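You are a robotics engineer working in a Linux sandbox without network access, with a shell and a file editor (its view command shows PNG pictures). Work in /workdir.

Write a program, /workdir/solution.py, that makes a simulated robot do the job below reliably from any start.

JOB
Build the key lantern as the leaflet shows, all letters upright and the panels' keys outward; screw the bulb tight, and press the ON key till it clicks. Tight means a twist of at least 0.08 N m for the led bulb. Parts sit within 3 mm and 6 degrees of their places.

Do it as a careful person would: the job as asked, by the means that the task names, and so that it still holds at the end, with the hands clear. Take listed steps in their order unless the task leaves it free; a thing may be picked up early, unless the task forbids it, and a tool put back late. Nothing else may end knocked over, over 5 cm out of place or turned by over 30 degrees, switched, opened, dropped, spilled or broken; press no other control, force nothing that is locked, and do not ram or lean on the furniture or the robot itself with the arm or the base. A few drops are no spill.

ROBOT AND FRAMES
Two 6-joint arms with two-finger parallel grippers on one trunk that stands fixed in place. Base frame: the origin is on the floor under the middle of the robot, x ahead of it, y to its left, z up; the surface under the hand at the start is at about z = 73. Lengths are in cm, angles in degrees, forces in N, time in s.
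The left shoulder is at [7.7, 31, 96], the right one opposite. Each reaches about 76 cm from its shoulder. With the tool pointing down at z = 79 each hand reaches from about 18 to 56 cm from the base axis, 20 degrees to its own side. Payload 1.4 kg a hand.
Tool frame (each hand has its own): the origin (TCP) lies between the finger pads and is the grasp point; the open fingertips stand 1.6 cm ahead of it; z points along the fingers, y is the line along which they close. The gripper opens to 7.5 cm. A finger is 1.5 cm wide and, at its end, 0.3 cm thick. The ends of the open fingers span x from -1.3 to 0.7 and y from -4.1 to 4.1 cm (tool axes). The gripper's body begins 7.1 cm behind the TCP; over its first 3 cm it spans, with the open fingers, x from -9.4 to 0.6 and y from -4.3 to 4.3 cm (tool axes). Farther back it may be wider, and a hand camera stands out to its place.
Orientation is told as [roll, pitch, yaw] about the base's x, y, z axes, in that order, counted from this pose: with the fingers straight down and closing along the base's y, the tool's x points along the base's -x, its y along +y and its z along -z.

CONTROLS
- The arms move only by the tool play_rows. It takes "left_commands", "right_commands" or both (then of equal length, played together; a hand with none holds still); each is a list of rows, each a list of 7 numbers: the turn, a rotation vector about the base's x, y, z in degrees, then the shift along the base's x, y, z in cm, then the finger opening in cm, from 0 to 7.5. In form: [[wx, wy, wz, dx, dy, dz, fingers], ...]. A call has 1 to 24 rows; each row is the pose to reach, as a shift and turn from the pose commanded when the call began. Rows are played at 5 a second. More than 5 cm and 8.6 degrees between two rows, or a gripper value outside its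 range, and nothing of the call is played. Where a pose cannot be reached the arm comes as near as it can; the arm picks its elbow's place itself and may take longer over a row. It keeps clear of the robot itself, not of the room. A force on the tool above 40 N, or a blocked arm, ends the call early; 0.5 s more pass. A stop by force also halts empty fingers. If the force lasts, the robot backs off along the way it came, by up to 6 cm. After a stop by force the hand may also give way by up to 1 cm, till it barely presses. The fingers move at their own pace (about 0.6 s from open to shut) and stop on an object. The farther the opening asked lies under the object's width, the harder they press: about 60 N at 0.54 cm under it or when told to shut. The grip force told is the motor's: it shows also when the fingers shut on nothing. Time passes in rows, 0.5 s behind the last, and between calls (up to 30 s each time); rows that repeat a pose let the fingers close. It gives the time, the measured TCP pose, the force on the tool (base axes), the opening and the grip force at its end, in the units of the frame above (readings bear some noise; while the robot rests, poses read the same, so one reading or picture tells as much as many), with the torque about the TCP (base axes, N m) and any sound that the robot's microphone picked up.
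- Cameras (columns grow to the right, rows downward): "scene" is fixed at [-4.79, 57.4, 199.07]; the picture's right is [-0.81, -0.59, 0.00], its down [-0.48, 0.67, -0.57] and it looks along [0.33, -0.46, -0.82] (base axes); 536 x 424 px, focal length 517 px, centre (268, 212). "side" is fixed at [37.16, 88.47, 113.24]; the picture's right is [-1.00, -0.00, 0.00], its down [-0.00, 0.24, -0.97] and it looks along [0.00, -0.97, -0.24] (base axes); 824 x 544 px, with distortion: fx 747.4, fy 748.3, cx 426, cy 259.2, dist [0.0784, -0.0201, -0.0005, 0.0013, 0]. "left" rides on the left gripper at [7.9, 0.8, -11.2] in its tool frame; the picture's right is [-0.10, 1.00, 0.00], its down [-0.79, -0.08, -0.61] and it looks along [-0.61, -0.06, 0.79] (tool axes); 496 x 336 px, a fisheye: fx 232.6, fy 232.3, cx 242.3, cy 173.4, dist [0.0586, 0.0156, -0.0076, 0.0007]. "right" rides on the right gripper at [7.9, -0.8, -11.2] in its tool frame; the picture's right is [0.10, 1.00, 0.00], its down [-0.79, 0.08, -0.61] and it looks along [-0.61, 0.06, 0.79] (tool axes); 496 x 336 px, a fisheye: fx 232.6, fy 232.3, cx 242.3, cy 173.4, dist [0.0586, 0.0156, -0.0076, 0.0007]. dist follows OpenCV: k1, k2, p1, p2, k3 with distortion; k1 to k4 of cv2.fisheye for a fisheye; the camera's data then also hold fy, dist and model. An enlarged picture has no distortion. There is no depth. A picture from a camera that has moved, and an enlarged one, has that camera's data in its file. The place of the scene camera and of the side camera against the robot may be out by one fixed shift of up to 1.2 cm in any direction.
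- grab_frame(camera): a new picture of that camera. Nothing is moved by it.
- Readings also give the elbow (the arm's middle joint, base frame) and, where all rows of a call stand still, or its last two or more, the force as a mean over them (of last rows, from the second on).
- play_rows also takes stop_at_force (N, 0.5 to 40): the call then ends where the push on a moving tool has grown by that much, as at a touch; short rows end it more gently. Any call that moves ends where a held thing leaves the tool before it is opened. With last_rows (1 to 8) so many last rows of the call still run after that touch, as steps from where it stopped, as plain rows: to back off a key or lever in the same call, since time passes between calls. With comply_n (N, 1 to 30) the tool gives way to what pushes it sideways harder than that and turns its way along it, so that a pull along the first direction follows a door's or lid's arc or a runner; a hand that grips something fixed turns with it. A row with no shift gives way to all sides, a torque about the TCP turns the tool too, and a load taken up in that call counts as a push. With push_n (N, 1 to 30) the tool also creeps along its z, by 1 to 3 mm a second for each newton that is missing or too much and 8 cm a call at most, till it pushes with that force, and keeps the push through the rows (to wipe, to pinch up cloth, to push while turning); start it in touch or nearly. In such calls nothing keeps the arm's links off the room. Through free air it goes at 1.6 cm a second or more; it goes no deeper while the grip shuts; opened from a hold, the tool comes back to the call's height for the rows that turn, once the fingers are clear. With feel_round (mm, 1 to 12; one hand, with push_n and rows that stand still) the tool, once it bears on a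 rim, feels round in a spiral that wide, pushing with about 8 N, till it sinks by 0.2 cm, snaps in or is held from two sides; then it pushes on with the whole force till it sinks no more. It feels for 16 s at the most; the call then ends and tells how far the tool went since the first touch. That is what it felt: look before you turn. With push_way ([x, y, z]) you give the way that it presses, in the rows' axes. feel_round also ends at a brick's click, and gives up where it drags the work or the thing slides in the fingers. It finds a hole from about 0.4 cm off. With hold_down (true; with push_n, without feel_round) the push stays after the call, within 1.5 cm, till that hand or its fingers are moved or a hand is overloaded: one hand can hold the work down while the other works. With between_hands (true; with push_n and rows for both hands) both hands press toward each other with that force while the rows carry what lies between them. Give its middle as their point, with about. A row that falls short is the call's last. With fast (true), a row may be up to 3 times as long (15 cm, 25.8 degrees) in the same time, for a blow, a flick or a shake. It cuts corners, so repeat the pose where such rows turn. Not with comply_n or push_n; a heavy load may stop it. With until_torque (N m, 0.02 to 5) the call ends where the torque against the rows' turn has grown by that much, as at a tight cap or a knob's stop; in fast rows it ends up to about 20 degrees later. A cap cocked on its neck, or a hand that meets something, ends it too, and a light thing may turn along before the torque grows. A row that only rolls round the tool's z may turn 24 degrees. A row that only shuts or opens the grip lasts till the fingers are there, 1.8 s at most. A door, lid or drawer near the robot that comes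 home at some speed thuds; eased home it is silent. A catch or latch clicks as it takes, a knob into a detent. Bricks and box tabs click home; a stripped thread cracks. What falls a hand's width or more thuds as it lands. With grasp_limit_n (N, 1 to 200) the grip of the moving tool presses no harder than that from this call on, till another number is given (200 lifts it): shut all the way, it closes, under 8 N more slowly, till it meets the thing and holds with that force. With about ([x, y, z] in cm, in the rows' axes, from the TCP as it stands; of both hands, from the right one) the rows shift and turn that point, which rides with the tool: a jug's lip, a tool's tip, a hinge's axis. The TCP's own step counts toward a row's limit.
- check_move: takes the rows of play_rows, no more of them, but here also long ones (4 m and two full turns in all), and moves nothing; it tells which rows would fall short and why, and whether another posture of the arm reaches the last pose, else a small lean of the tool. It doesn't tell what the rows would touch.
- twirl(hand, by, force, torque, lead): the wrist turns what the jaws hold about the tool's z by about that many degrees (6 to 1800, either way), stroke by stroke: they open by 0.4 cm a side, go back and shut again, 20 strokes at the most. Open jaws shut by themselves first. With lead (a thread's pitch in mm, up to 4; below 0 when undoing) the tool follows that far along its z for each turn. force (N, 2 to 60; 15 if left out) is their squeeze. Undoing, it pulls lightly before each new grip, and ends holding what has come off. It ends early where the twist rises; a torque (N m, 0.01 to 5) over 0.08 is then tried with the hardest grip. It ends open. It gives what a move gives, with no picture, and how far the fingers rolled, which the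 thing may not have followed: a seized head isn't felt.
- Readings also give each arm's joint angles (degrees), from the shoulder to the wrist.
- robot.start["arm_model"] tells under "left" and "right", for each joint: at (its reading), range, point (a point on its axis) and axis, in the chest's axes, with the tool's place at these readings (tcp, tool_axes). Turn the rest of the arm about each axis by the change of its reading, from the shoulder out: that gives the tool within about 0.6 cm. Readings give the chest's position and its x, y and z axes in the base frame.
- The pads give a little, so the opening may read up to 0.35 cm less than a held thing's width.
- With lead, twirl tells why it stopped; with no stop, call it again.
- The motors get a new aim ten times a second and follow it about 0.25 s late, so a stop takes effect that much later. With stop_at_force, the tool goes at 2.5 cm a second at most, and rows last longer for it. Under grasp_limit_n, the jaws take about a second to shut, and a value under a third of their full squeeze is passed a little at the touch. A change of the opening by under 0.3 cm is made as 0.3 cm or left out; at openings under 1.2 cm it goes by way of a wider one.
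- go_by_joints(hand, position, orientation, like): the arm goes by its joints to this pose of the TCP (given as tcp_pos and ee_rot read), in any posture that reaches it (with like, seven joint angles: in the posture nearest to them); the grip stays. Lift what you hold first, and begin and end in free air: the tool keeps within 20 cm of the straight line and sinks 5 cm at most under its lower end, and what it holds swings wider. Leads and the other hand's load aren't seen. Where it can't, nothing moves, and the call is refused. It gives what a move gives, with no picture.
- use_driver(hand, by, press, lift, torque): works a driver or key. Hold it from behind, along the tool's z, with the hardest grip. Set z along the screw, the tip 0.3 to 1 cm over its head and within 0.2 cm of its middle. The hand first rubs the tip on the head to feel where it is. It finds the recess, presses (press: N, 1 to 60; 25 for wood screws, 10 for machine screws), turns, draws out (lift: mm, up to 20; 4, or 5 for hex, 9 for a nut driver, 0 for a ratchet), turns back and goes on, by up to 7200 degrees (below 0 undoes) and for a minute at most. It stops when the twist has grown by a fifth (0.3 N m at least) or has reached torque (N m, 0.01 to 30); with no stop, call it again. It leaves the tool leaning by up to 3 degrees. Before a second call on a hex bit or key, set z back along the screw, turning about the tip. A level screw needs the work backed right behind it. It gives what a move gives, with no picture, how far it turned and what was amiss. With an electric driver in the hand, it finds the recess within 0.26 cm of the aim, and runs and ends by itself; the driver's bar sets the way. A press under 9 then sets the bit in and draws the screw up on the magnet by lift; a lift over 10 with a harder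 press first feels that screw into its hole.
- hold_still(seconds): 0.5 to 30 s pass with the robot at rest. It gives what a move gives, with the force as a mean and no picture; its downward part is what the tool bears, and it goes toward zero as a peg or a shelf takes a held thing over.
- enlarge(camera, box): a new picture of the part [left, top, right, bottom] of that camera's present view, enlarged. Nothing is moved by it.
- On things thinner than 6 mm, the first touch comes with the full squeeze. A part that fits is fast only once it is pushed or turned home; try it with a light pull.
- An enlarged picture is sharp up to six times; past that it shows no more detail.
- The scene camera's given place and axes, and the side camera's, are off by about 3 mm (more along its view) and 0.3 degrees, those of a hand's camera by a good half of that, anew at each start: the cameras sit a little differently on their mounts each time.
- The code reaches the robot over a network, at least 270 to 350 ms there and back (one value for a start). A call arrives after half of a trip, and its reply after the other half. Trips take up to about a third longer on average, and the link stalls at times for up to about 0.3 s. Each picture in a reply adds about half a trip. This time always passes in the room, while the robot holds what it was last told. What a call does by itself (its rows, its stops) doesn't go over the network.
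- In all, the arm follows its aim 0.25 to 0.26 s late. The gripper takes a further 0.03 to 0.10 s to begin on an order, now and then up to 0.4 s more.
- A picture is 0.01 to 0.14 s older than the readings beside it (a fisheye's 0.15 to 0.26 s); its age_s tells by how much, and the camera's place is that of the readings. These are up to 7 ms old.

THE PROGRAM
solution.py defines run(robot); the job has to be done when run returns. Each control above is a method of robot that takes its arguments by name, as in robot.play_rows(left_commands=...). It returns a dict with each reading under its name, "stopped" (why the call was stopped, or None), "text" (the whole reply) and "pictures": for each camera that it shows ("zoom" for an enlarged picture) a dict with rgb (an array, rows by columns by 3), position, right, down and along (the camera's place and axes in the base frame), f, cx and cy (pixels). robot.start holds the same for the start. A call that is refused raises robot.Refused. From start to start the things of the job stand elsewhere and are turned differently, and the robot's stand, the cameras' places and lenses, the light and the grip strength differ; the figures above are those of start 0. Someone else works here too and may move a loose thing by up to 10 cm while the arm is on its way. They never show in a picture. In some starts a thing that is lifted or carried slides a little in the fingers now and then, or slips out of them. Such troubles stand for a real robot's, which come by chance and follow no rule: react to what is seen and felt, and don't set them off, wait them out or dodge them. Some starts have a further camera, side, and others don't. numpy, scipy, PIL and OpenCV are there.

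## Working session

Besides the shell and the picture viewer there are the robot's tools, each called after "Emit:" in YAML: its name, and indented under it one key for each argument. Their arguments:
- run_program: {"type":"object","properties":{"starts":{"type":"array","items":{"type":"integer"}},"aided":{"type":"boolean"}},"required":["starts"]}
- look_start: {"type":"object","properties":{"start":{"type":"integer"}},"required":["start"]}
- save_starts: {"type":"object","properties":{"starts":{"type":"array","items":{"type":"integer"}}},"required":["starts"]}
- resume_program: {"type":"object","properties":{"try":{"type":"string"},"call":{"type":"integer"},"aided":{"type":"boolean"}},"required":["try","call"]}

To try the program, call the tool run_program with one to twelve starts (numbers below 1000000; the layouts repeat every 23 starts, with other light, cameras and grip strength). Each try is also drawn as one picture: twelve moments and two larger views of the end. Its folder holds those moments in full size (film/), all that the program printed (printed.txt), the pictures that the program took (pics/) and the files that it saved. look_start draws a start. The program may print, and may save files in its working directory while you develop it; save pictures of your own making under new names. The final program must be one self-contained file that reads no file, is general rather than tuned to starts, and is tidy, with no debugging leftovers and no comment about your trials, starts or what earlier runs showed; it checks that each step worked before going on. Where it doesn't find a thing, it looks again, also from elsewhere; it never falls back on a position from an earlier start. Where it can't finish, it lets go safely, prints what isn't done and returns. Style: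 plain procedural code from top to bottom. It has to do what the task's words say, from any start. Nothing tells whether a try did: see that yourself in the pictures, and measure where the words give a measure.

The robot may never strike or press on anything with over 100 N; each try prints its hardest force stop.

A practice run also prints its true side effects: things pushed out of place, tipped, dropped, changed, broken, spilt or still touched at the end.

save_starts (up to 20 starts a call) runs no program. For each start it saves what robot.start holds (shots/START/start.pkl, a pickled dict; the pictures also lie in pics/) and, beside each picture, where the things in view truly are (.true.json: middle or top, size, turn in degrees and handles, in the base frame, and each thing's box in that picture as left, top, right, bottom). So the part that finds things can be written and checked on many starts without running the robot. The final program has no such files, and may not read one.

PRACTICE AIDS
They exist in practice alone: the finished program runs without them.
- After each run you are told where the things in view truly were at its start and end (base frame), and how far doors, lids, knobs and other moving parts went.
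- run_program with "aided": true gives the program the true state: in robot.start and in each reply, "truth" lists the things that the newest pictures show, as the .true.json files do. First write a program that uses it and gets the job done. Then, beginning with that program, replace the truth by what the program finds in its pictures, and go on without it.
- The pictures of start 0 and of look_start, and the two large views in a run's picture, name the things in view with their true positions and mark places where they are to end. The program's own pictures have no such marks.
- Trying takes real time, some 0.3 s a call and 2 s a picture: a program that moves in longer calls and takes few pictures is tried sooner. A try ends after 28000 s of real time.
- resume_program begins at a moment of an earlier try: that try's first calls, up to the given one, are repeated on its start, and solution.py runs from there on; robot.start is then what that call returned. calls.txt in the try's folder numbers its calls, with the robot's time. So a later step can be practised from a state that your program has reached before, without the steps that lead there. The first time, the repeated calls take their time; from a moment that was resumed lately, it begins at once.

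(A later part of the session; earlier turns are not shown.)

```bash
cd /workdir; cat src/00* src/10* src/20* src/30* 2>/dev/null
```

```text
"""Builds the key lantern and presses its ON key.

Lengths are in cm and angles in degrees. A pose is a 4 x 4 matrix, and a twist is a small turn (radians)
and shift. The hand cameras match edge models of the parts. One Kalman filter holds the parts' poses and
the errors of the arms, so every picture also calibrates the arm that took it.
"""
import itertools
from types import SimpleNamespace

import cv2
import numpy as np
from scipy.spatial import ConvexHull
from scipy.spatial.transform import Rotation

cv2.setNumThreads(1)
norm = np.linalg.norm
random = np.random.default_rng(0)
HANDS = ("left", "right")
TABLE = 73.0


class Trouble(Exception):
    """A step did not work."""


# ---------------------------------------------------------------- poses (all take arrays as well)

def shift(x=0.0, y=0.0, z=0.0):
    steps = np.stack(np.broadcast_arrays(x, y, z), -1)
    poses = np.tile(np.eye(4), steps.shape[:-1] + (1, 1))
    poses[..., :3, 3] = steps
    return poses


def turn(x=0.0, y=0.0, z=0.0):
    vectors = np.radians(np.stack(np.broadcast_arrays(x, y, z), -1))
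    poses = np.tile(np.eye(4), vectors.shape[:-1] + (1, 1))
    poses[..., :3, :3] = Rotation.from_rotvec(vectors.reshape(-1, 3)).as_matrix().reshape(vectors.shape + (3,))
    return poses


def turn_of(poses):
    """The rotation vectors of poses."""
    matrices = poses[..., :3, :3]
    return Rotation.from_matrix(matrices.reshape(-1, 3, 3)).as_rotvec(degrees=True).reshape(matrices.shape[:-1])


def inverse(poses):
    return np.linalg.inv(poses)


def products(*factors):
    """Every product of one pose from each factor."""
    result = np.eye(4)[None]
    for factor in factors:
        result = (result[:, None] @ np.reshape(factor, (1, -1, 4, 4))).reshape(-1, 4, 4)
    return result


def carry(poses, points):
    return np.asarray(points, float) @ np.swapaxes(poses[..., :3, :3], -1, -2) + poses[..., None, :3, 3]


def unit(vectors):
    return vectors / np.maximum(norm(vectors, axis=-1, keepdims=True), 1e-9)


def twisted(twist):
    return shift(*twist[3:]) @ turn(*np.degrees(twist[:3]))


def adjoint(pose):
    """Maps a twist in the pose's own frame to the frame that the pose is given in."""
    axes = pose[:3, :3]
    return np.block([[axes, np.zeros((3, 3))], [np.cross(pose[:3, 3], axes.T).T, axes]])


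def yaw_of(pose):
    return np.degrees(np.arctan2(pose[1, 0] - pose[0, 1], pose[0, 0] + pose[1, 1]))


def tilt_of(poses):
    return np.degrees(np.arccos(np.clip(poses[..., 2, 2], -1, 1)))


def between(start, end, shares):
    """Poses on the straight way from start to end."""
    shares = np.asarray(shares, float)
    poses = turn(*np.outer(turn_of(end @ inverse(start)), shares)) @ start
    poses[:, :3, 3] = start[:3, 3] + np.outer(shares, end[:3, 3] - start[:3, 3])
    return poses


QUARTERS = turn(z=[0, 90, 180, 270])
DOWN = turn(y=180)


# ---------------------------------------------------------------- shapes
# A shape holds lists of: lines (sharp edges), cones and balls (round outlines), hulls (what hides things),
# bounds (what a hand must not hit) and spots (points of a known colour).

def shape(*parts, **own):
    keys = ("lines", "cones", "balls", "hulls", "bounds", "spots")
    return {key: [item for part in parts + (own,) for item in part.get(key, [])] for key in keys}


def oblong(width, depth, z, x=0.0, y=0.0):
    return np.array([[x + a * width / 2, y + b * depth / 2, z] for a, b in ((1, 1), (-1, 1), (-1, -1), (1, -1))])


def square(side, z, x=0.0, y=0.0):
    return oblong(side, side, z, x, y)


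def circle(radius, z, x=0.0, y=0.0, count=24):
    angles = np.linspace(0, 2 * np.pi, count, endpoint=False)
    return np.c_[x + radius * np.cos(angles), y + radius * np.sin(angles), np.full(count, z)]


def wires(*rings):
    """The edges round each ring and from each ring to the next."""
    pairs = [(ring, np.roll(ring, 1, 0)) for ring in rings] + list(zip(rings, rings[1:]))
    return {"lines": [line for pair in pairs for line in np.stack(pair, 1)]}


def hull(*rings):
    return {"hulls": [np.unique(ConvexHull(np.concatenate(rings)).equations.round(6), axis=0)]}


def bound(*rings, rounded=False):
    low, high = np.concatenate(rings).min(0), np.concatenate(rings).max(0)
    half = (high - low) / 2
    return {"bounds": [np.r_[low + half, (0, 0, half[2], half[0]) if rounded else (*half, 0)]]}


def block(*rings):
    return shape(wires(*rings), hull(*rings), bound(*rings))


def lathe(*profile, x=0.0, y=0.0, rims=True):
    """A convex turned body from (radius, z) pairs."""
    rings = [circle(radius, z, x, y) for radius, z in profile]
    return shape(*[wires(ring) for ring in rings if rims], hull(*rings), bound(*rings, rounded=True),
                 cones=[(x, y, *low, *high) for low, high in zip(profile, profile[1:])])


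def spots(colour, weight, *points):
    return {"spots": [(colour, weight, np.concatenate(points))]}


def around(ring, count=3):
    """Points spread along a ring's sides."""
    return np.concatenate([ring + share * (np.roll(ring, 1, 0) - ring) for share in np.arange(count) / count])


def plinth_shape(width=14.0, depth=17.2, height=3.0, hole=1.06, bore=0.71, socket=1.3, socket_top=2.22,
                 collar=2.16, collar_top=0.8, chamfer=0.2, housing=1.5, housing_top=0.5, stem=0.5, stem_top=0.95):
    top = oblong(width, depth, 0, 0, -1.6)
    return shape(
        block(top - (0, 0, height), top), *[wires(square(hole, 0, x, y)) for x, y, _ in square(10, 0)],
        lathe((collar, 0), (collar, collar_top - chamfer), (collar - chamfer, collar_top)),
        lathe((socket, collar_top), (socket, socket_top)), wires(circle(bore, socket_top)),
        block(square(housing, 0, *SWITCH), square(housing, housing_top, *SWITCH)),
        block(square(stem, housing_top, *SWITCH), square(stem, stem_top, *SWITCH)),
        spots("walnut", 0.7, around(oblong(12.5, 15.5, 0, 0, -1.6), 5), around(square(7, 0))),
        spots("white", 0.3, circle(1, socket_top, count=8)),
        spots("walnut", -0.5, around(oblong(17, 20.2, -1.5, 0, -1.6), 5)))


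def board_shape(width=25.0, depth=24.0, height=0.9):
    return shape(block(oblong(width, depth, -height), oblong(width, depth, 0)),
                 spots("green", 1, around(oblong(23.5, 22.5, 0), 10)),
                 spots("green", -1, around(oblong(27, 26, 0), 10)))


def post_board_shape(length=21.0, width=2.8, height=2.1, y=8.73):
    rack = oblong(length, width, height, 0, y)
    return shape(board_shape(), block(rack * (1, 1, 0), rack), spots("green", -0.6, around(rack, 6)),
                 spots("green", 0.3, around(oblong(18, 3, 0, 0, 3), 5)))


def panel_board_shape(span=5.03, rail=0.74, length=18.9, height=3.0, x=7.5, y=-6.0, ring=1.6, bore=0.73, top=1.43):
    rails = [oblong(rail, length, height, -5 + side * span) for side in (-1, 1)]
    sheets = [oblong(7, 0, z, -5, row) for row in PANEL_ROWS for z in (9, 10.5)]
    return shape(board_shape(), *[block(rail * (1, 1, 0), rail) for rail in rails],
                 lathe((ring, 0), (ring, top), x=x, y=y), wires(circle(bore, top, x, y)),
                 spots("yellow", 0.7, *sheets), spots("green", -0.3, circle(1.2, top, x, y, 8)))


def post_shape(side=1.8, height=11.2, groove=0.49, floor=0.37, peg=0.71, peg_top=12.33, tip=0.35, chamfer=0.19,
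               tenon=1.0, tenon_end=-2.0):
    """The origin is at the foot of the body, and the grooves face +x and +y."""
    s, g, f = side / 2, groove / 2, floor
    section = np.array([(-s, -s, 0), (s, -s, 0), (s, -g, 0), (f, -g, 0), (f, g, 0), (s, g, 0), (s, s, 0),
                        (g, s, 0), (g, f, 0), (-g, f, 0), (-g, s, 0), (-s, s, 0)])
    pieces = [(-s, f, -s, f), (-s, s, -s, -g), (-s, -g, -s, s), (g, s, g, s)]
    return shape(
        wires(section, section + (0, 0, height)), bound(section, section + (0, 0, height)),
        *[hull(list(itertools.product(piece[:2], piece[2:], (0, height)))) for piece in pieces],
        block(square(peg, height), square(peg, peg_top - chamfer), square(tip, peg_top)),
        block(square(tenon - 2 * chamfer, tenon_end), square(tenon, tenon_end + chamfer), square(tenon, 0)),
        spots("beech", 1, np.outer(np.arange(-1, 12), (0, 0, 1))), spots("beech", -1, *[square(4.4, z) for z in (1, 5, 10)]))


def panel_shape(width=9.1, height=11.0, thick=0.41, pitch=1.92, row=1.71, key=1.745, face=1.325, rise=0.965):
    """The origin is at the middle of the lower edge, and the keys face -y."""
    keys = [carry(shift((i - 1.5) * pitch, -thick / 2, row + j * pitch) @ turn(x=90), [square(key, 0), square(face, rise)])
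            for i in range(4) for j in range(4)]
    return shape(block(oblong(width, thick, 0), oblong(width, thick, height)), bound(*np.concatenate(keys)),
                 *[shape(wires(*rings), hull(*rings)) for rings in keys],
                 spots("yellow", 1, around(oblong(8, 0, 9)), around(oblong(8, 0, 10.4)), np.linspace((-4.2, 0, 0.5), (4.2, 0, 0.5), 4)),
                 spots("yellow", -1, around(oblong(9, 0, 12)), [(x, 0, z) for x in (-5.5, 5.5) for z in (1, 5, 10)]))


def frame_shape(side=12.6, height=1.18, window=7.2, hole=0.78):
    bar = oblong(side, (side - window) / 2, 0, 0, (side + window) / 4)
    bars = [carry(quarter, [bar, bar + (0, 0, height)]) for quarter in QUARTERS]
    return shape(wires(square(side, 0), square(side, height)), wires(square(window, 0), square(window, height)),
                 *[wires(square(hole, height, x, y)) for x, y, _ in square(10, 0)],
                 *[shape(hull(*rings), bound(*rings)) for rings in bars],
                 spots("walnut", 1, around(square(11.5, height), 5), around(square(8.3, height), 4)),
                 spots("walnut", -0.5, around(square(4.5, 0.6))), spots("walnut", -0.5, around(square(15, 0.6), 5)))


def roof_shape(side=8.2, edge=0.38, top=7.6, height=0.7, plug=7.0, depth=0.7, stem=0.5, neck=1.5, knob=0.9, crown=2.6):
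    """The origin is under the plate, where it rests on the frame."""
    return shape(block(square(side, 0), square(side, edge), square(top, height)),
                 block(square(plug, -depth), square(plug, 0)), lathe((stem, height), (stem, neck)),
                 lathe((knob, neck), (knob, crown - 0.2), (knob - 0.2, crown)),
                 spots("beech", 0.5, around(square(6.8, height), 4), around(square(4, height))),
                 spots("brass", 0.5, circle(0.5, 2, count=8)), spots("beech", -0.4, around(square(10, 0), 4)),
                 spots("brass", -0.5, circle(2, 1, count=8)))


def tube_shape(outer=2.5, inner=2.2, height=8.0):
    """The origin is at the middle."""
    ends = (-height / 2, height / 2)
    return shape(lathe(*[(outer, z) for z in ends]), *[wires(circle(inner, z)) for z in ends],
                 spots("white", 1, *[circle(2.2, z, count=8) for z in (-3.6, -1.2, 1.2, 3.6)]),
                 spots("white", -0.8, *[circle(4.2, z, count=8) for z in (-5.2, 0, 5.2)]))


def bulb_shape(globe=1.75, waist=1.3, waist_z=-1.25, neck=0.72, neck_z=-2.48, base=0.66, base_z=-3.73, tip=0.3, end=-4.05):
    """The origin is at the middle of the globe, and the screw base points along -z."""
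    rings = [circle(globe * np.cos(angle), globe * np.sin(angle), count=10) for angle in np.linspace(-1.2, 1.2, 5)]
    return shape(hull(*rings), bound(*rings, rounded=True), {"balls": [globe]},
                 lathe((neck, neck_z), (waist, waist_z), rims=False), wires(circle(neck, neck_z)),
                 lathe((tip, end), (base, base_z), (base, neck_z), rims=False), wires(circle(base, base_z)),
                 spots("white", 0.7, circle(1.2, 0, count=8), circle(0.5, 1.1, count=4)),
                 spots("white", 0.3, circle(0.3, -2.3, count=4)),
                 spots("white", -1, circle(3, 0, count=8), circle(1.5, 2.7, count=4), circle(2, -3, count=4)))


def keycap_shape(side=1.8, waist=0.9, top=1.51, height=1.35, mouth=0.87, tall=0.65, o_x=-0.295, o_wide=0.62,
                 n_x=0.35, n_wide=0.525, pen=0.13):
    """The origin is at the middle of the underside, and the word ON stands upright along +y."""
    a, b, c = n_wide / 2, tall / 2, n_wide / 2 - pen
    letter_n = np.array([(-a, -b), (-c, -b), (-c, b - 0.2), (c, -b), (a, -b), (a, b), (c, b), (c, 0.2 - b), (-c, b), (-a, b)])
    letter_o = [circle(1, 0, count=12) * (o_wide / 2 - inset, b - inset, 0) + (o_x, 0, height) for inset in (0, pen)]
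    return shape(block(square(side, 0), square(side, waist), square(top, height)), wires(square(mouth, 0)),
                 *[wires(ring) for ring in letter_o],
                 wires(np.c_[letter_n + (n_x, 0), np.full(10, height)]),
                 spots("red", 1, square(1.3, 0.2), square(1.1, 0.9), around(square(0.6, 0.5))),
                 spots("red", -1, circle(2, 0.7, count=8), square(2, -0.9), square(2, 2.3)))


def leaflet_shape(width=42.0, length=29.7):
    """The origin is at the middle of the lower edge, and the print faces -y."""
    sheet, low = oblong(width, 0.2, 0, 0, 0.1), [(x, 0, z) for x in (-1, 1) for z in (1, 3, 5, 7, 9)]
    return shape(wires(np.r_[sheet[2:], sheet[:1:-1] + (0, 0, length)]), hull(sheet, sheet + (0, 0, length)),
                 bound(sheet, sheet + (0, 3, length)),
                 spots("white", 1, np.linspace((-20, 0, 0.6), (20, 0, 0.6), 14), np.multiply(low, (20.3, 1, 1))),
                 spots("white", -1, np.linspace((-20, -1, -0.5), (20, -1, -0.5), 14), np.multiply(low, (22, 1, 1))))


def hand_hulls(opening):
    """What the fingers and the palm hide, in the tool's frame."""
    x, z, thick = np.transpose([(0.75, 1.7, 0.4), (-0.55, 1.7, 0.4), (-1.4, 0.7, 0.6), (-4.8, -2.3, 1.9),
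                                (0.75, -4.5, 2.8), (-7, -4.5, 2.8)])
    inner = np.full(len(x), opening / 2 - 0.12)
    sides = [hull(np.c_[x, side * inner, z], np.c_[x, side * (opening / 2 + thick), z]) for side in (-1, 1)]
    return shape(*sides, hull(*[oblong(10.4, max(opening + 5.8, 8.8), z, -4.4) for z in (-3.9, -14)]))["hulls"]


SWITCH = (0.0, -8.5)
PANEL_ROWS = (-8.1, -2.7, 2.7, 8.1)
POSTS = [f"post {number}" for number in range(1, 5)]
PANELS = [f"panel {number}" for number in range(1, 5)]
SHAPES = {"plinth": plinth_shape(), "post board": post_board_shape(), "panel board": panel_board_shape(),
          "keycap": keycap_shape(), "bulb": bulb_shape(), "tube": tube_shape(), "frame": frame_shape(),
          "roof": roof_shape(), "leaflet": leaflet_shape(),
          **dict.fromkeys(POSTS, post_shape()), **dict.fromkeys(PANELS, panel_shape())}
SUPPORTS = ("plinth", "post board", "panel board")
STANDING = (*SUPPORTS, "leaflet")

# The ways a thing can rest on a level top, and by how many degrees it may be tilted out of them.
RESTS = {"plinth": ([shift(z=3.2)], 0.1), "post board": ([shift(z=0.9)], 0.1), "panel board": ([shift(z=0.9)], 0.1),
         "leaflet": ([turn(x=-27)], 1), "frame": ([shift()], 3), "roof": ([shift(z=0.7), shift(z=2.2) @ turn(x=152)], 7),
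         "keycap": ([shift(), shift(z=0.9) @ turn(x=90), shift(z=0.5) @ turn(x=35), shift(z=1.35) @ turn(x=180)], 9),
         "bulb": ([shift(z=1.75) @ turn(x=72), shift(z=4)], 12),
         "tube": ([shift(z=z) @ turn(x=tilt) for z, tilt in ((4, 0), (4.3, 30), (4, 60), (2.5, 90))], 10),
         **dict.fromkeys(POSTS, ([shift(z=0.9) @ turn(x=90)], 4)),
         **dict.fromkeys(PANELS, ([shift(z=0.2) @ turn(x=-90), shift(z=1.17) @ turn(x=90)], 6))}


def kind(name):
    return name.rstrip(" 1234")


# ---------------------------------------------------------------- the arms' build (the right mirrors the left)

LOWEST = np.array([-148, -88, 2, -88, 2, -118.0])
HIGHEST = np.array([173, 118, 175, 88, 178, 118.0])
UPPER_ARM, FOREARM, WRIST, TOOL = 26.4, (24.5, 6.0), 7.4, np.array([4.4, 0, 16.63])
SHOULDER = np.array([6, 30, 96.0])
STIFFNESS = np.array([80, 80, 80, 10, 10, 10.0])  # N m per radian
MIRROR = {"left": np.eye(4), "right": np.diag([1.0, -1, 1, 1])}


def links(hand, joints):
    """The poses of upper arm, forearm, wrist and tool."""
    q = np.moveaxis(np.asarray(joints, float), -1, 0)
    upper = shift(*SHOULDER) @ turn(z=-q[0]) @ shift(2) @ turn(y=q[1])
    fore = upper @ shift(z=UPPER_ARM) @ turn(y=q[2] - 90)
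    wrist = fore @ shift(FOREARM[0], 0, FOREARM[1]) @ turn(y=q[3] - 90)
    tool = wrist @ shift(z=-WRIST) @ turn(x=q[4] - 90) @ turn(z=q[5]) @ DOWN @ shift(*TOOL)
    return [MIRROR[hand] @ link @ MIRROR[hand] for link in (upper, fore, wrist, tool)]


def forward(hand, joints):
    return links(hand, joints)[-1]


def backward(hand, poses):
    """The joint angles for tool poses, and the room left before the arm is stretched (about in degrees)."""
    poses = MIRROR[hand] @ poses @ MIRROR[hand]
    axes = poses[..., :3, :3]
    x, y, z = np.moveaxis(poses[..., :3, 3] - axes @ TOOL - SHOULDER, -1, 0)
    heading = np.arctan2(y, x)
    cos, sin = np.cos(heading)[..., None], np.sin(heading)[..., None]
    ahead, aside = cos * axes[..., 0, :] + sin * axes[..., 1, :], cos * axes[..., 1, :] - sin * axes[..., 0, :]
    pitch = np.arctan2(-ahead[..., 2], -axes[..., 2, 2])
    out, up = np.hypot(x, y) - 2 + WRIST * np.sin(pitch), z + WRIST * np.cos(pitch)
    reach, fore = np.hypot(out, up), np.hypot(*FOREARM)
    bend = np.arccos(np.clip((reach ** 2 - UPPER_ARM ** 2 - fore ** 2) / (2 * UPPER_ARM * fore), -1, 1))
    shoulder = np.arctan2(out, up) - np.arctan2(fore * np.sin(bend), UPPER_ARM + fore * np.cos(bend))
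    elbow = bend + np.arctan2(FOREARM[1], FOREARM[0])
    joints = [-heading, shoulder, elbow, pitch + np.pi - shoulder - elbow, np.arccos(np.clip(-aside[..., 2], -1, 1)),
              np.arctan2(-aside[..., 0], aside[..., 1])]
    return np.degrees(np.stack(joints, -1)), 6 * (UPPER_ARM + fore - reach)


def jacobian(hand, joints):
    """The tool's twist in the base frame, about the base's origin, per degree of each joint."""
    poses = forward(hand, joints + np.r_[np.zeros((1, 6)), 0.001 * np.eye(6)])
    steps = poses[1:] @ inverse(poses[0])
    return np.c_[np.radians(turn_of(steps)), steps[:, :3, 3]].T / 0.001


def gravity(joints):
    """How the arm's weight loads each joint, roughly."""
    upper, fore, wrist = np.sin(np.radians(np.cumsum(joints[..., 1:4], -1) - (0, 13.8, 0))).T
    loads = np.zeros(np.shape(joints))
    loads[..., 3] = 0.15 * wrist * np.sin(np.radians(joints[..., 4]))
    loads[..., 2] = loads[..., 3] + 0.45 * fore
    loads[..., 1] = loads[..., 2] + 0.8 * upper
    return loads


# Balls that fill the arm, as (x, y, z, radius) in the frame of their link.
FINGER_BALLS = np.array([(x, radius, z, radius) for z, radius, row in (
    (1.42, 0.18, (-0.28, 0.1, 0.48)), (0.8, 0.28, (-0.85, -0.25, 0.38)), (0, 0.38, (-1.5, -0.6, 0.28)),
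    (-1, 0.6, (-2.3, -1.1, 0.05)), (-2.2, 0.87, (-3.3, -1.8, -0.2)), (-3.6, 1.15, (-5.5, -3, -0.5)),
    (-5, 1.35, (-8.2, -5.7, -3.2, -0.7))) for x in row])
LINK_BALLS = [np.array(balls, float) for balls in (
    [(0, 0, z, 5) for z in (12, 19, 26)],
    [(x, 0, 6, 4.5) for x in (4, 10, 16)] + [(21, 0, 3, 4.5)],
    [(0, 0, 0, 4.5), (0, 0, -7.4, 4), (4.5, 0, -7.4, 3.4), (7, 0, -7.4, 3.4), (0, 0, -4, 4)],
    [(x, y, -6.6, 1.35) for x in (-8.2, -5.7, -3.2, -0.7) for y in (-3.1, -1, 1, 3.1)]
    + [(-4.4, 0, -10, 3.3), (-4.4, 0, -13, 3.3), (-8.3, 0, -9, 1.8), (9, 0, -12.5, 2.6)]
    + [(x, 0, -12.3, 1.1) for x in (0, 2, 4, 6)])]


def hand_balls(opening):
    return np.concatenate(LINK_BALLS[3:] + [(FINGER_BALLS + (0, opening / 2, 0, 0)) * (1, side, 1, 1) for side in (-1, 1)])


def arm_balls(hand, joints, opening):
    groups = LINK_BALLS[:3] + [hand_balls(opening)]
    centres = [carry(link, balls[:, :3]) for link, balls in zip(links(hand, joints), groups)]
    return np.concatenate(centres, -2), np.concatenate(groups)[:, 3]
```

```bash
cd /workdir; cat src/40* src/50*
```

```text
# ---------------------------------------------------------------- what the robot believes
# Each node has a pose on its parent (None is the room, and a hand's name its tool). The filter's state holds
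# a twist for each node and, for each arm, the errors of its joints: offset, sag under weight and slack.

CAMERAS = {hand: f"{hand} camera" for hand in HANDS}
SLOTS = {hand: slice(18 * i, 18 * i + 18) for i, hand in enumerate(HANDS)}
SLOTS.update({name: slice(36 + 6 * i, 42 + 6 * i) for i, name in enumerate([*CAMERAS.values(), *SHAPES])})
SIZE = 36 + 6 * (len(SLOTS) - 2)
SLACK = np.array([0.17, 0.16, 0.16, 0.26, 0.24, 0.24])
BACKLASH = np.array([0.12, 0.08, 0.04, 0.02, 0.09, 0.07])

world = SimpleNamespace(robot=None, poses={}, parents={}, errors={}, covariance=None, arms={}, placed={}, notes={})


def joint_error(hand, joints):
    """What the true joint angles have over their readings, backlash aside."""
    offset, sag, slack = world.errors[hand]
    return offset + sag * gravity(joints) + slack


def joints_now(hand):
    arm = world.arms[hand]
    return arm.read + joint_error(hand, arm.read) - arm.side * BACKLASH


def where(name):
    """The pose of a node or a tool in the base frame."""
    if name is None:
        return np.eye(4)
    if name in HANDS:
        return forward(name, joints_now(name))
    return where(world.parents[name]) @ world.poses[name]


def sensitivity(name):
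    """How the filter's state moves a node, as a twist in the base frame."""
    if name is not None and name not in HANDS:
        matrix = sensitivity(world.parents[name])
        matrix[:, SLOTS[name]] = adjoint(where(name))
        return matrix
    matrix = np.zeros((6, SIZE))
    if name in HANDS:
        moves = jacobian(name, joints_now(name))
        matrix[:, SLOTS[name]] = np.c_[moves, moves * gravity(world.arms[name].read), moves]
    return matrix


def relative_sensitivity(name, other):
    """How the filter's state moves a node against another, as a twist in the node's own frame."""
    return adjoint(inverse(where(name))) @ (sensitivity(name) - sensitivity(other))


def correct(change):
    for hand in HANDS:
        world.errors[hand] = world.errors[hand] + change[SLOTS[hand]].reshape(3, 6)
    for name in world.poses:
        world.poses[name] = world.poses[name] @ twisted(change[SLOTS[name]])


def observe(rows, misfit, noise):
    """Updates the filter with a linear measurement."""
    gain = world.covariance @ rows.T @ np.linalg.inv(rows @ world.covariance @ rows.T + np.diag(np.square(noise)))
    world.covariance = world.covariance - gain @ rows @ world.covariance
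    correct(gain @ misfit)


def loosen(name, angle, length, frame=None):
    """Adds doubt to a node's pose, about the axes of a frame (by default the base's axes at the node)."""
    pose = where(name)
    to_own = adjoint(inverse(pose) @ (shift(*pose[:3, 3]) if frame is None else frame))
    spread = np.r_[np.radians(angle) * np.ones(3), length * np.ones(3)]
    world.covariance[SLOTS[name], SLOTS[name]] += to_own * spread ** 2 @ to_own.T


def assume(name, parent, pose, angle, length, frame=None):
    """Starts a node afresh at a pose on its parent."""
    world.parents[name], world.poses[name] = parent, pose
    world.covariance[SLOTS[name], :] = world.covariance[:, SLOTS[name]] = 0
    loosen(name, angle, length, frame)


def hand_over(name, parent):
    """Gives a node another parent and leaves it where it is."""
    change = np.eye(SIZE)
    change[SLOTS[name]] = relative_sensitivity(name, parent)
    world.covariance = change @ world.covariance @ change.T
    world.poses[name], world.parents[name] = inverse(where(parent)) @ where(name), parent


def forget(name):
    world.poses.pop(name, None)
    world.parents.pop(name, None)


def children(name):
    return [child for child in world.poses if world.parents[child] == name and child in SHAPES]


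def known(name):
    return name is None or name in HANDS or name in world.poses and known(world.parents[name])


def things():
    return [name for name in SHAPES if known(name)]


def middle_of(name):
    bounds = np.array(SHAPES[name]["bounds"])
    return carry(where(name), [(bounds[:, :3] + bounds[:, 3:6]).max(0) / 2 + (bounds[:, :3] - bounds[:, 3:6]).min(0) / 2])[0]


def size_of(name):
    """The radius of a ball round a thing."""
    return norm(carry(where(name), skin(SHAPES[name]["bounds"])) - middle_of(name), axis=1).max()


def snapshot():
    return dict(world.poses), dict(world.parents), dict(world.errors), world.covariance.copy()


def restore(saved):
    world.poses, world.parents, world.errors, world.covariance = (item.copy() for item in saved)


def renew_slack(hand, travel):
    """A joint that has travelled takes up its slack anew."""
    kept = np.exp(-travel / 12)
    world.errors[hand] = world.errors[hand] * [np.ones(6), np.ones(6), kept]
    scale, index = np.ones(SIZE), np.arange(SIZE)[SLOTS[hand]][12:]
    scale[index] = kept
    world.covariance *= np.outer(scale, scale)
    world.covariance[index, index] += (1 - kept ** 2) * SLACK ** 2


# ---------------------------------------------------------------- keeping clear

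ROOM = [(shift(), (60, 0, TABLE - 10, 45, 100, 10, 0)), (shift(), (-2, 0, 45, 15, 45, 46, 0))]


def load_of(hand):
    """The things that move with a hand."""
    held = children(hand)
    return held + [child for name in held for child in children(name)]


def obstacles(hand, skip=()):
    """All that an arm must not hit: the room, the things and the other arm (with no hand given, neither arm)."""
    items = ROOM + world.notes["unseen"]
    for name in things():
        if name not in skip and not (hand and name in load_of(hand)):
            items += [(where(name), bounds) for bounds in SHAPES[name]["bounds"]]
    if hand:
        other = HANDS[hand == "left"]
        centres, radii = arm_balls(other, joints_now(other), world.arms[other].width)
        items += [(shift(), (*centre, 0, 0, radius + 3, radius + 3)) for centre, radius in zip(centres, radii) if radius > 1.3]
    return scene_of(items)


def scene_of(items):
    frames, bounds = (np.array(column, float) for column in zip(*items))
    return inverse(frames @ shift(*bounds[:, :3].T)), bounds[:, 3:]


def gaps(points, frame, size):
    """How far points lie outside one bound."""
    over = np.abs(points @ frame[:3, :3].T + frame[:3, 3]) - size[:3]
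    x, y, z = np.moveaxis(over, -1, 0)
    flat = np.hypot(np.maximum(x, 0), np.maximum(y, 0)) + np.minimum(np.maximum(x, y), 0) - size[3]
    return np.hypot(np.maximum(flat, 0), np.maximum(z, 0)) + np.minimum(np.maximum(flat, z), 0)


def clearance(centres, radii, scene, enough=4.0):
    """The least gap between balls (last axis but one) and a scene, up to a gap that is enough."""
    shape, centres = centres.shape[:-1], centres.reshape(-1, 3)
    least, radii = np.full(len(centres), enough), np.broadcast_to(radii, shape).ravel()
    lowest = centres[:, 2] - radii - enough
    for frame, size in zip(*scene):
        middle = -frame[:3, 3] @ frame[:3, :3]
        extent = (size[:3] + (size[3], size[3], 0)) @ np.abs(frame[:3, :3])
        near = np.flatnonzero(lowest < middle[2] + extent[2])
        for axis in (1, 0):
            near = near[np.abs(centres[near, axis] - middle[axis]) < extent[axis] + enough + radii[near]]
        least[near] = np.minimum(least[near], gaps(centres[near], frame, size) - radii[near])
    return least.reshape(shape).min(-1)


def skin(bounds):
    """Points on some bounds."""
    points = []
    for x, y, z, a, b, c, radius in bounds:
        for level in np.linspace(z - c, z + c, 2 + int(c)):
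            points.append(circle(radius + a, level, x, y, 8) if radius else around(oblong(2 * a, 2 * b, level, x, y), 1 + int(max(a, b))))
    return np.concatenate(points)


def room_for(hand, joints, scene, opening, load=None):
    """The clearance of an arm in each posture, with a load given as points in the tool's frame."""
    centres, radii = arm_balls(hand, joints, opening)
    if load is not None:
        centres = np.concatenate([centres, carry(forward(hand, joints), load)], -2)
        radii = np.r_[radii, np.zeros(len(load))]
    return clearance(centres, radii, scene)


def reach(hand, poses):
    """The true joint angles for tool poses, and their margin to the arm's limits."""
    joints, stretch = backward(hand, poses)
    read = joints - world.errors[hand][0]
    return joints, np.minimum(np.minimum(read - LOWEST, HIGHEST - read).min(-1), stretch)


# ---------------------------------------------------------------- moving the arms

FRICTION = np.array([0.38, 1.2, 0.85, 0.85, 0.72, 0.75])


def read_pose(reply, hand):
    axes = Rotation.from_euler("xyz", reply[f"{hand}_ee_rot"], degrees=True).as_matrix()
    pose = shift(*reply[f"{hand}_tcp_pos"])
    pose[:3, :3] = axes
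    return pose @ DOWN


def read_joints(reply, hand):
    return (backward(hand, read_pose(reply, hand))[0] + np.delete(reply[f"{hand}_joint angles"], 2)) / 2


def take_readings(reply):
    for hand, arm in world.arms.items():
        joints = read_joints(reply, hand)
        renew_slack(hand, np.maximum(np.abs(joints - arm.read) - 0.1, 0))
        arm.read, arm.width = joints, reply[f"{hand}_gripper_width"]
    world.notes["reply"] = reply
    return reply["stopped"]


def take_charge(hand):
    """Makes the commanded pose known again, by commanding the pose that the arm is in."""
    arm = world.arms[hand]
    arm.aim = np.clip(arm.read, LOWEST + 1, HIGHEST - 1)
    pose = forward(hand, arm.aim)
    angles = Rotation.from_matrix((pose @ DOWN)[:3, :3]).as_euler("xyz", degrees=True)
    try:
        take_readings(world.robot.go_by_joints(hand=hand, position=pose[:3, 3].tolist(), orientation=angles.tolist()))
    except world.robot.Refused:
        pass


def play(hand, aims, opening=None, **options):
    """Commands joint angles, one set a row. Returns why the arm stopped early, if it did."""
    arm = world.arms[hand]
    arm.opening = arm.opening if opening is None else float(np.clip(opening, 0, 7.5))
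    path = [arm.aim]
    for aim in np.clip(aims, LOWEST + 0.5, HIGHEST - 0.5):
        a, b = forward(hand, [path[-1], aim])
        parts = 1 + int(max(norm(b[:3, 3] - a[:3, 3]) / 4.8, norm(turn_of(b @ inverse(a))) / 8.3))
        path += list(np.linspace(path[-1], aim, parts + 1)[1:])
    for first in range(1, len(path), 24):
        start, poses = forward(hand, arm.aim), forward(hand, path[first:first + 24])
        rows = np.c_[turn_of(poses @ inverse(start)), poses[:, :3, 3] - start[:3, 3], np.full(len(poses), arm.opening)]
        stopped = take_readings(world.robot.play_rows(**{f"{hand}_commands": rows.tolist()}, **options))
        arm.aim = path[first:first + 24][-1]
        if stopped:
            take_charge(hand)
            return stopped
    return None


def aims_for(hand, path):
    """The commands that take the true joints along a path: ahead of it by each moving joint's friction."""
    arm = world.arms[hand]
    path = np.asarray(path, float)
    aims, push, last = [], np.zeros(6), joints_now(hand)
    for joints in path:
        moving = np.abs(joints - last) > 0.12
        push, last = np.where(moving, np.sign(joints - last), push), np.where(moving, joints, last)
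        arm.side = np.where(push == 0, arm.side, push)
        lag = np.where(push > 0, arm.lag[0], np.where(push < 0, arm.lag[1], arm.lag.mean(0)))
        aims.append(joints - joint_error(hand, joints) + arm.side * BACKLASH + lag)
    return np.array(aims)


def drive(hand, path, opening=None, learn=False):
    """Moves along a path of true joint angles in free air. Slow moves teach the joints' friction."""
    arm = world.arms[hand]
    before = arm.read
    stopped = play(hand, aims_for(hand, path), opening)
    if stopped:
        raise Trouble(f"the {hand} arm was stopped: {stopped}")
    for joint in np.flatnonzero(learn & (np.abs(arm.read - before) > 0.7)):
        way = int(arm.side[joint] < 0)
        lag = np.clip(arm.side[joint] * (arm.aim - arm.read)[joint], 0.3 * FRICTION[joint], 2 * FRICTION[joint])
        arm.lag[way, joint] += 0.3 * (arm.side[joint] * lag - arm.lag[way, joint])


def spaced(hand, corners, length, angle):
    """Postures along a way through corner postures, with steps no longer than given."""
    path = []
    for start, end in zip(corners, corners[1:]):
        poses = forward(hand, np.linspace(start, end, 7))
        far = norm(np.diff(poses[:, :3, 3], axis=0), axis=1).max() / length
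        turned = norm(turn_of(poses[1:] @ inverse(poses[:-1])), axis=1).max() / angle
        path += list(np.linspace(start, end, 2 + int(6 * max(far, turned)))[1:])


def raised(hand, joints, count=120):
    """A posture, and random postures above and behind it."""
    pose, heading = forward(hand, joints), turn(z=(1 if hand == "right" else -1) * joints[0])
    up, back, pitch = (random.uniform(0, 1, (count, 3)) * random.uniform(0, 1, (count, 1)) * (24, 16, 40)).T
    poses = shift(*pose[:3, 3]) @ heading @ shift(-back, 0, up) @ turn(y=-pitch) @ inverse(heading) @ shift(*-pose[:3, 3]) @ pose
    found, margin = reach(hand, poses)
    return np.r_[[joints], found[margin > 2]]


def travel(hand, goal, opening=None):
    """Takes an arm and its load to a posture by a way that keeps clear of everything."""
    arm, start, scene = world.arms[hand], joints_now(hand), obstacles(hand)
    load = [carry(inverse(where(hand)) @ where(name), skin(SHAPES[name]["bounds"])) for name in load_of(hand)]
    load = np.concatenate(load) if load else None
    width = arm.width if opening is None else max(arm.width, opening)
    firsts, lasts = raised(hand, start), raised(hand, goal)
    ways = [(start, start, goal, goal)]
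    ways += [(start, firsts[random.integers(len(firsts))], lasts[random.integers(len(lasts))], goal) for _ in range(250)]
    ways.sort(key=lambda way: np.abs(np.diff(way, axis=0) * (1, 1, 1, 0.7, 0.7, 0.5)).max(1).sum())
    ends = room_for(hand, np.array([start, goal]), scene, width, load)
    best = (-np.inf, None)
    for way in ways[:20] + ways[20::4]:
        way = [corner for corner, before in zip(way, (None,) + way) if before is None or (corner != before).any()]
        path = spaced(hand, way, 1.5, 5)
        steps = np.arange(1, len(path) + 1)
        wanted = np.minimum(np.minimum(ends[0] + 0.3 * steps - 0.4, ends[1] + 0.3 * steps[::-1] - 0.4), 3)
        spare = (room_for(hand, path, scene, width, load) - wanted).min()
        best = max(best, (spare, way), key=lambda item: item[0])
        if spare >= 0:
            break
    if best[0] < -2:
        raise Trouble(f"no clear way for the {hand} arm")
    legs = [spaced(hand, leg, 4.2, 7.3) for leg in zip(best[1], best[1][1:])]
    drive(hand, np.concatenate([np.r_[leg, leg[-1:]] for leg in legs]), opening)


def straight(hand, pose, step=1.0, opening=None):
    """Moves the tool to a pose in a straight line."""
    now = where(hand)
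    count = 2 + int(max(norm(pose[:3, 3] - now[:3, 3]) / step, norm(turn_of(pose @ inverse(now))) / (3 * step)))
    shares = np.arange(1, count + 1) / count
    path, margin = reach(hand, between(now, pose, 1 - (1 - shares) ** 1.4))
    if margin.min() < 0:
        raise Trouble(f"the {hand} arm cannot reach")
    drive(hand, path, opening, learn=step <= 1)


def settle(hand, pose, tolerance=0.2):
    """Goes straight to a pose, and on until the readings agree."""
    for _ in range(3):
        straight(hand, pose)
        if norm(where(hand)[:3, 3] - pose[:3, 3]) < tolerance:
            break


def fingers(hand, opening, force=200):
    """Moves the fingers alone, with the arm relaxed. Returns their opening."""
    arm = world.arms[hand]
    play(hand, [arm.read + arm.lag.mean(0)] * 4, opening, grasp_limit_n=force)
    return arm.width


def camera_pose(picture):
    pose = shift(*picture["position"])
    pose[:3, :3] = Rotation.from_matrix(np.array([picture[key] for key in ("right", "down", "along")]).T).as_matrix()
    return pose


def wake_up(robot):
    world.robot, world.covariance = robot, np.zeros((SIZE, SIZE))
    world.notes.update(taken=set(), unseen=[])
    for hand in HANDS:
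        joints, lens = read_joints(robot.start, hand), robot.start["pictures"][hand]
        mount = inverse(forward(hand, joints)) @ camera_pose(lens)
        world.arms[hand] = SimpleNamespace(read=joints, aim=joints, side=np.zeros(6), lag=np.array([FRICTION, -FRICTION]),
                                           opening=7.5, width=7.5, mount=mount, lens=lens)
        world.errors[hand] = np.zeros((3, 6))
        spread = np.r_[1.0, 1.2, 1.5, 2.2, 2.2, 2.2, np.full(6, 1.0), SLACK]
        world.covariance[SLOTS[hand], SLOTS[hand]] = np.diag(spread ** 2)
        assume(CAMERAS[hand], hand, mount, 0.25, 0.16)
    for hand in HANDS:
        take_charge(hand)
```

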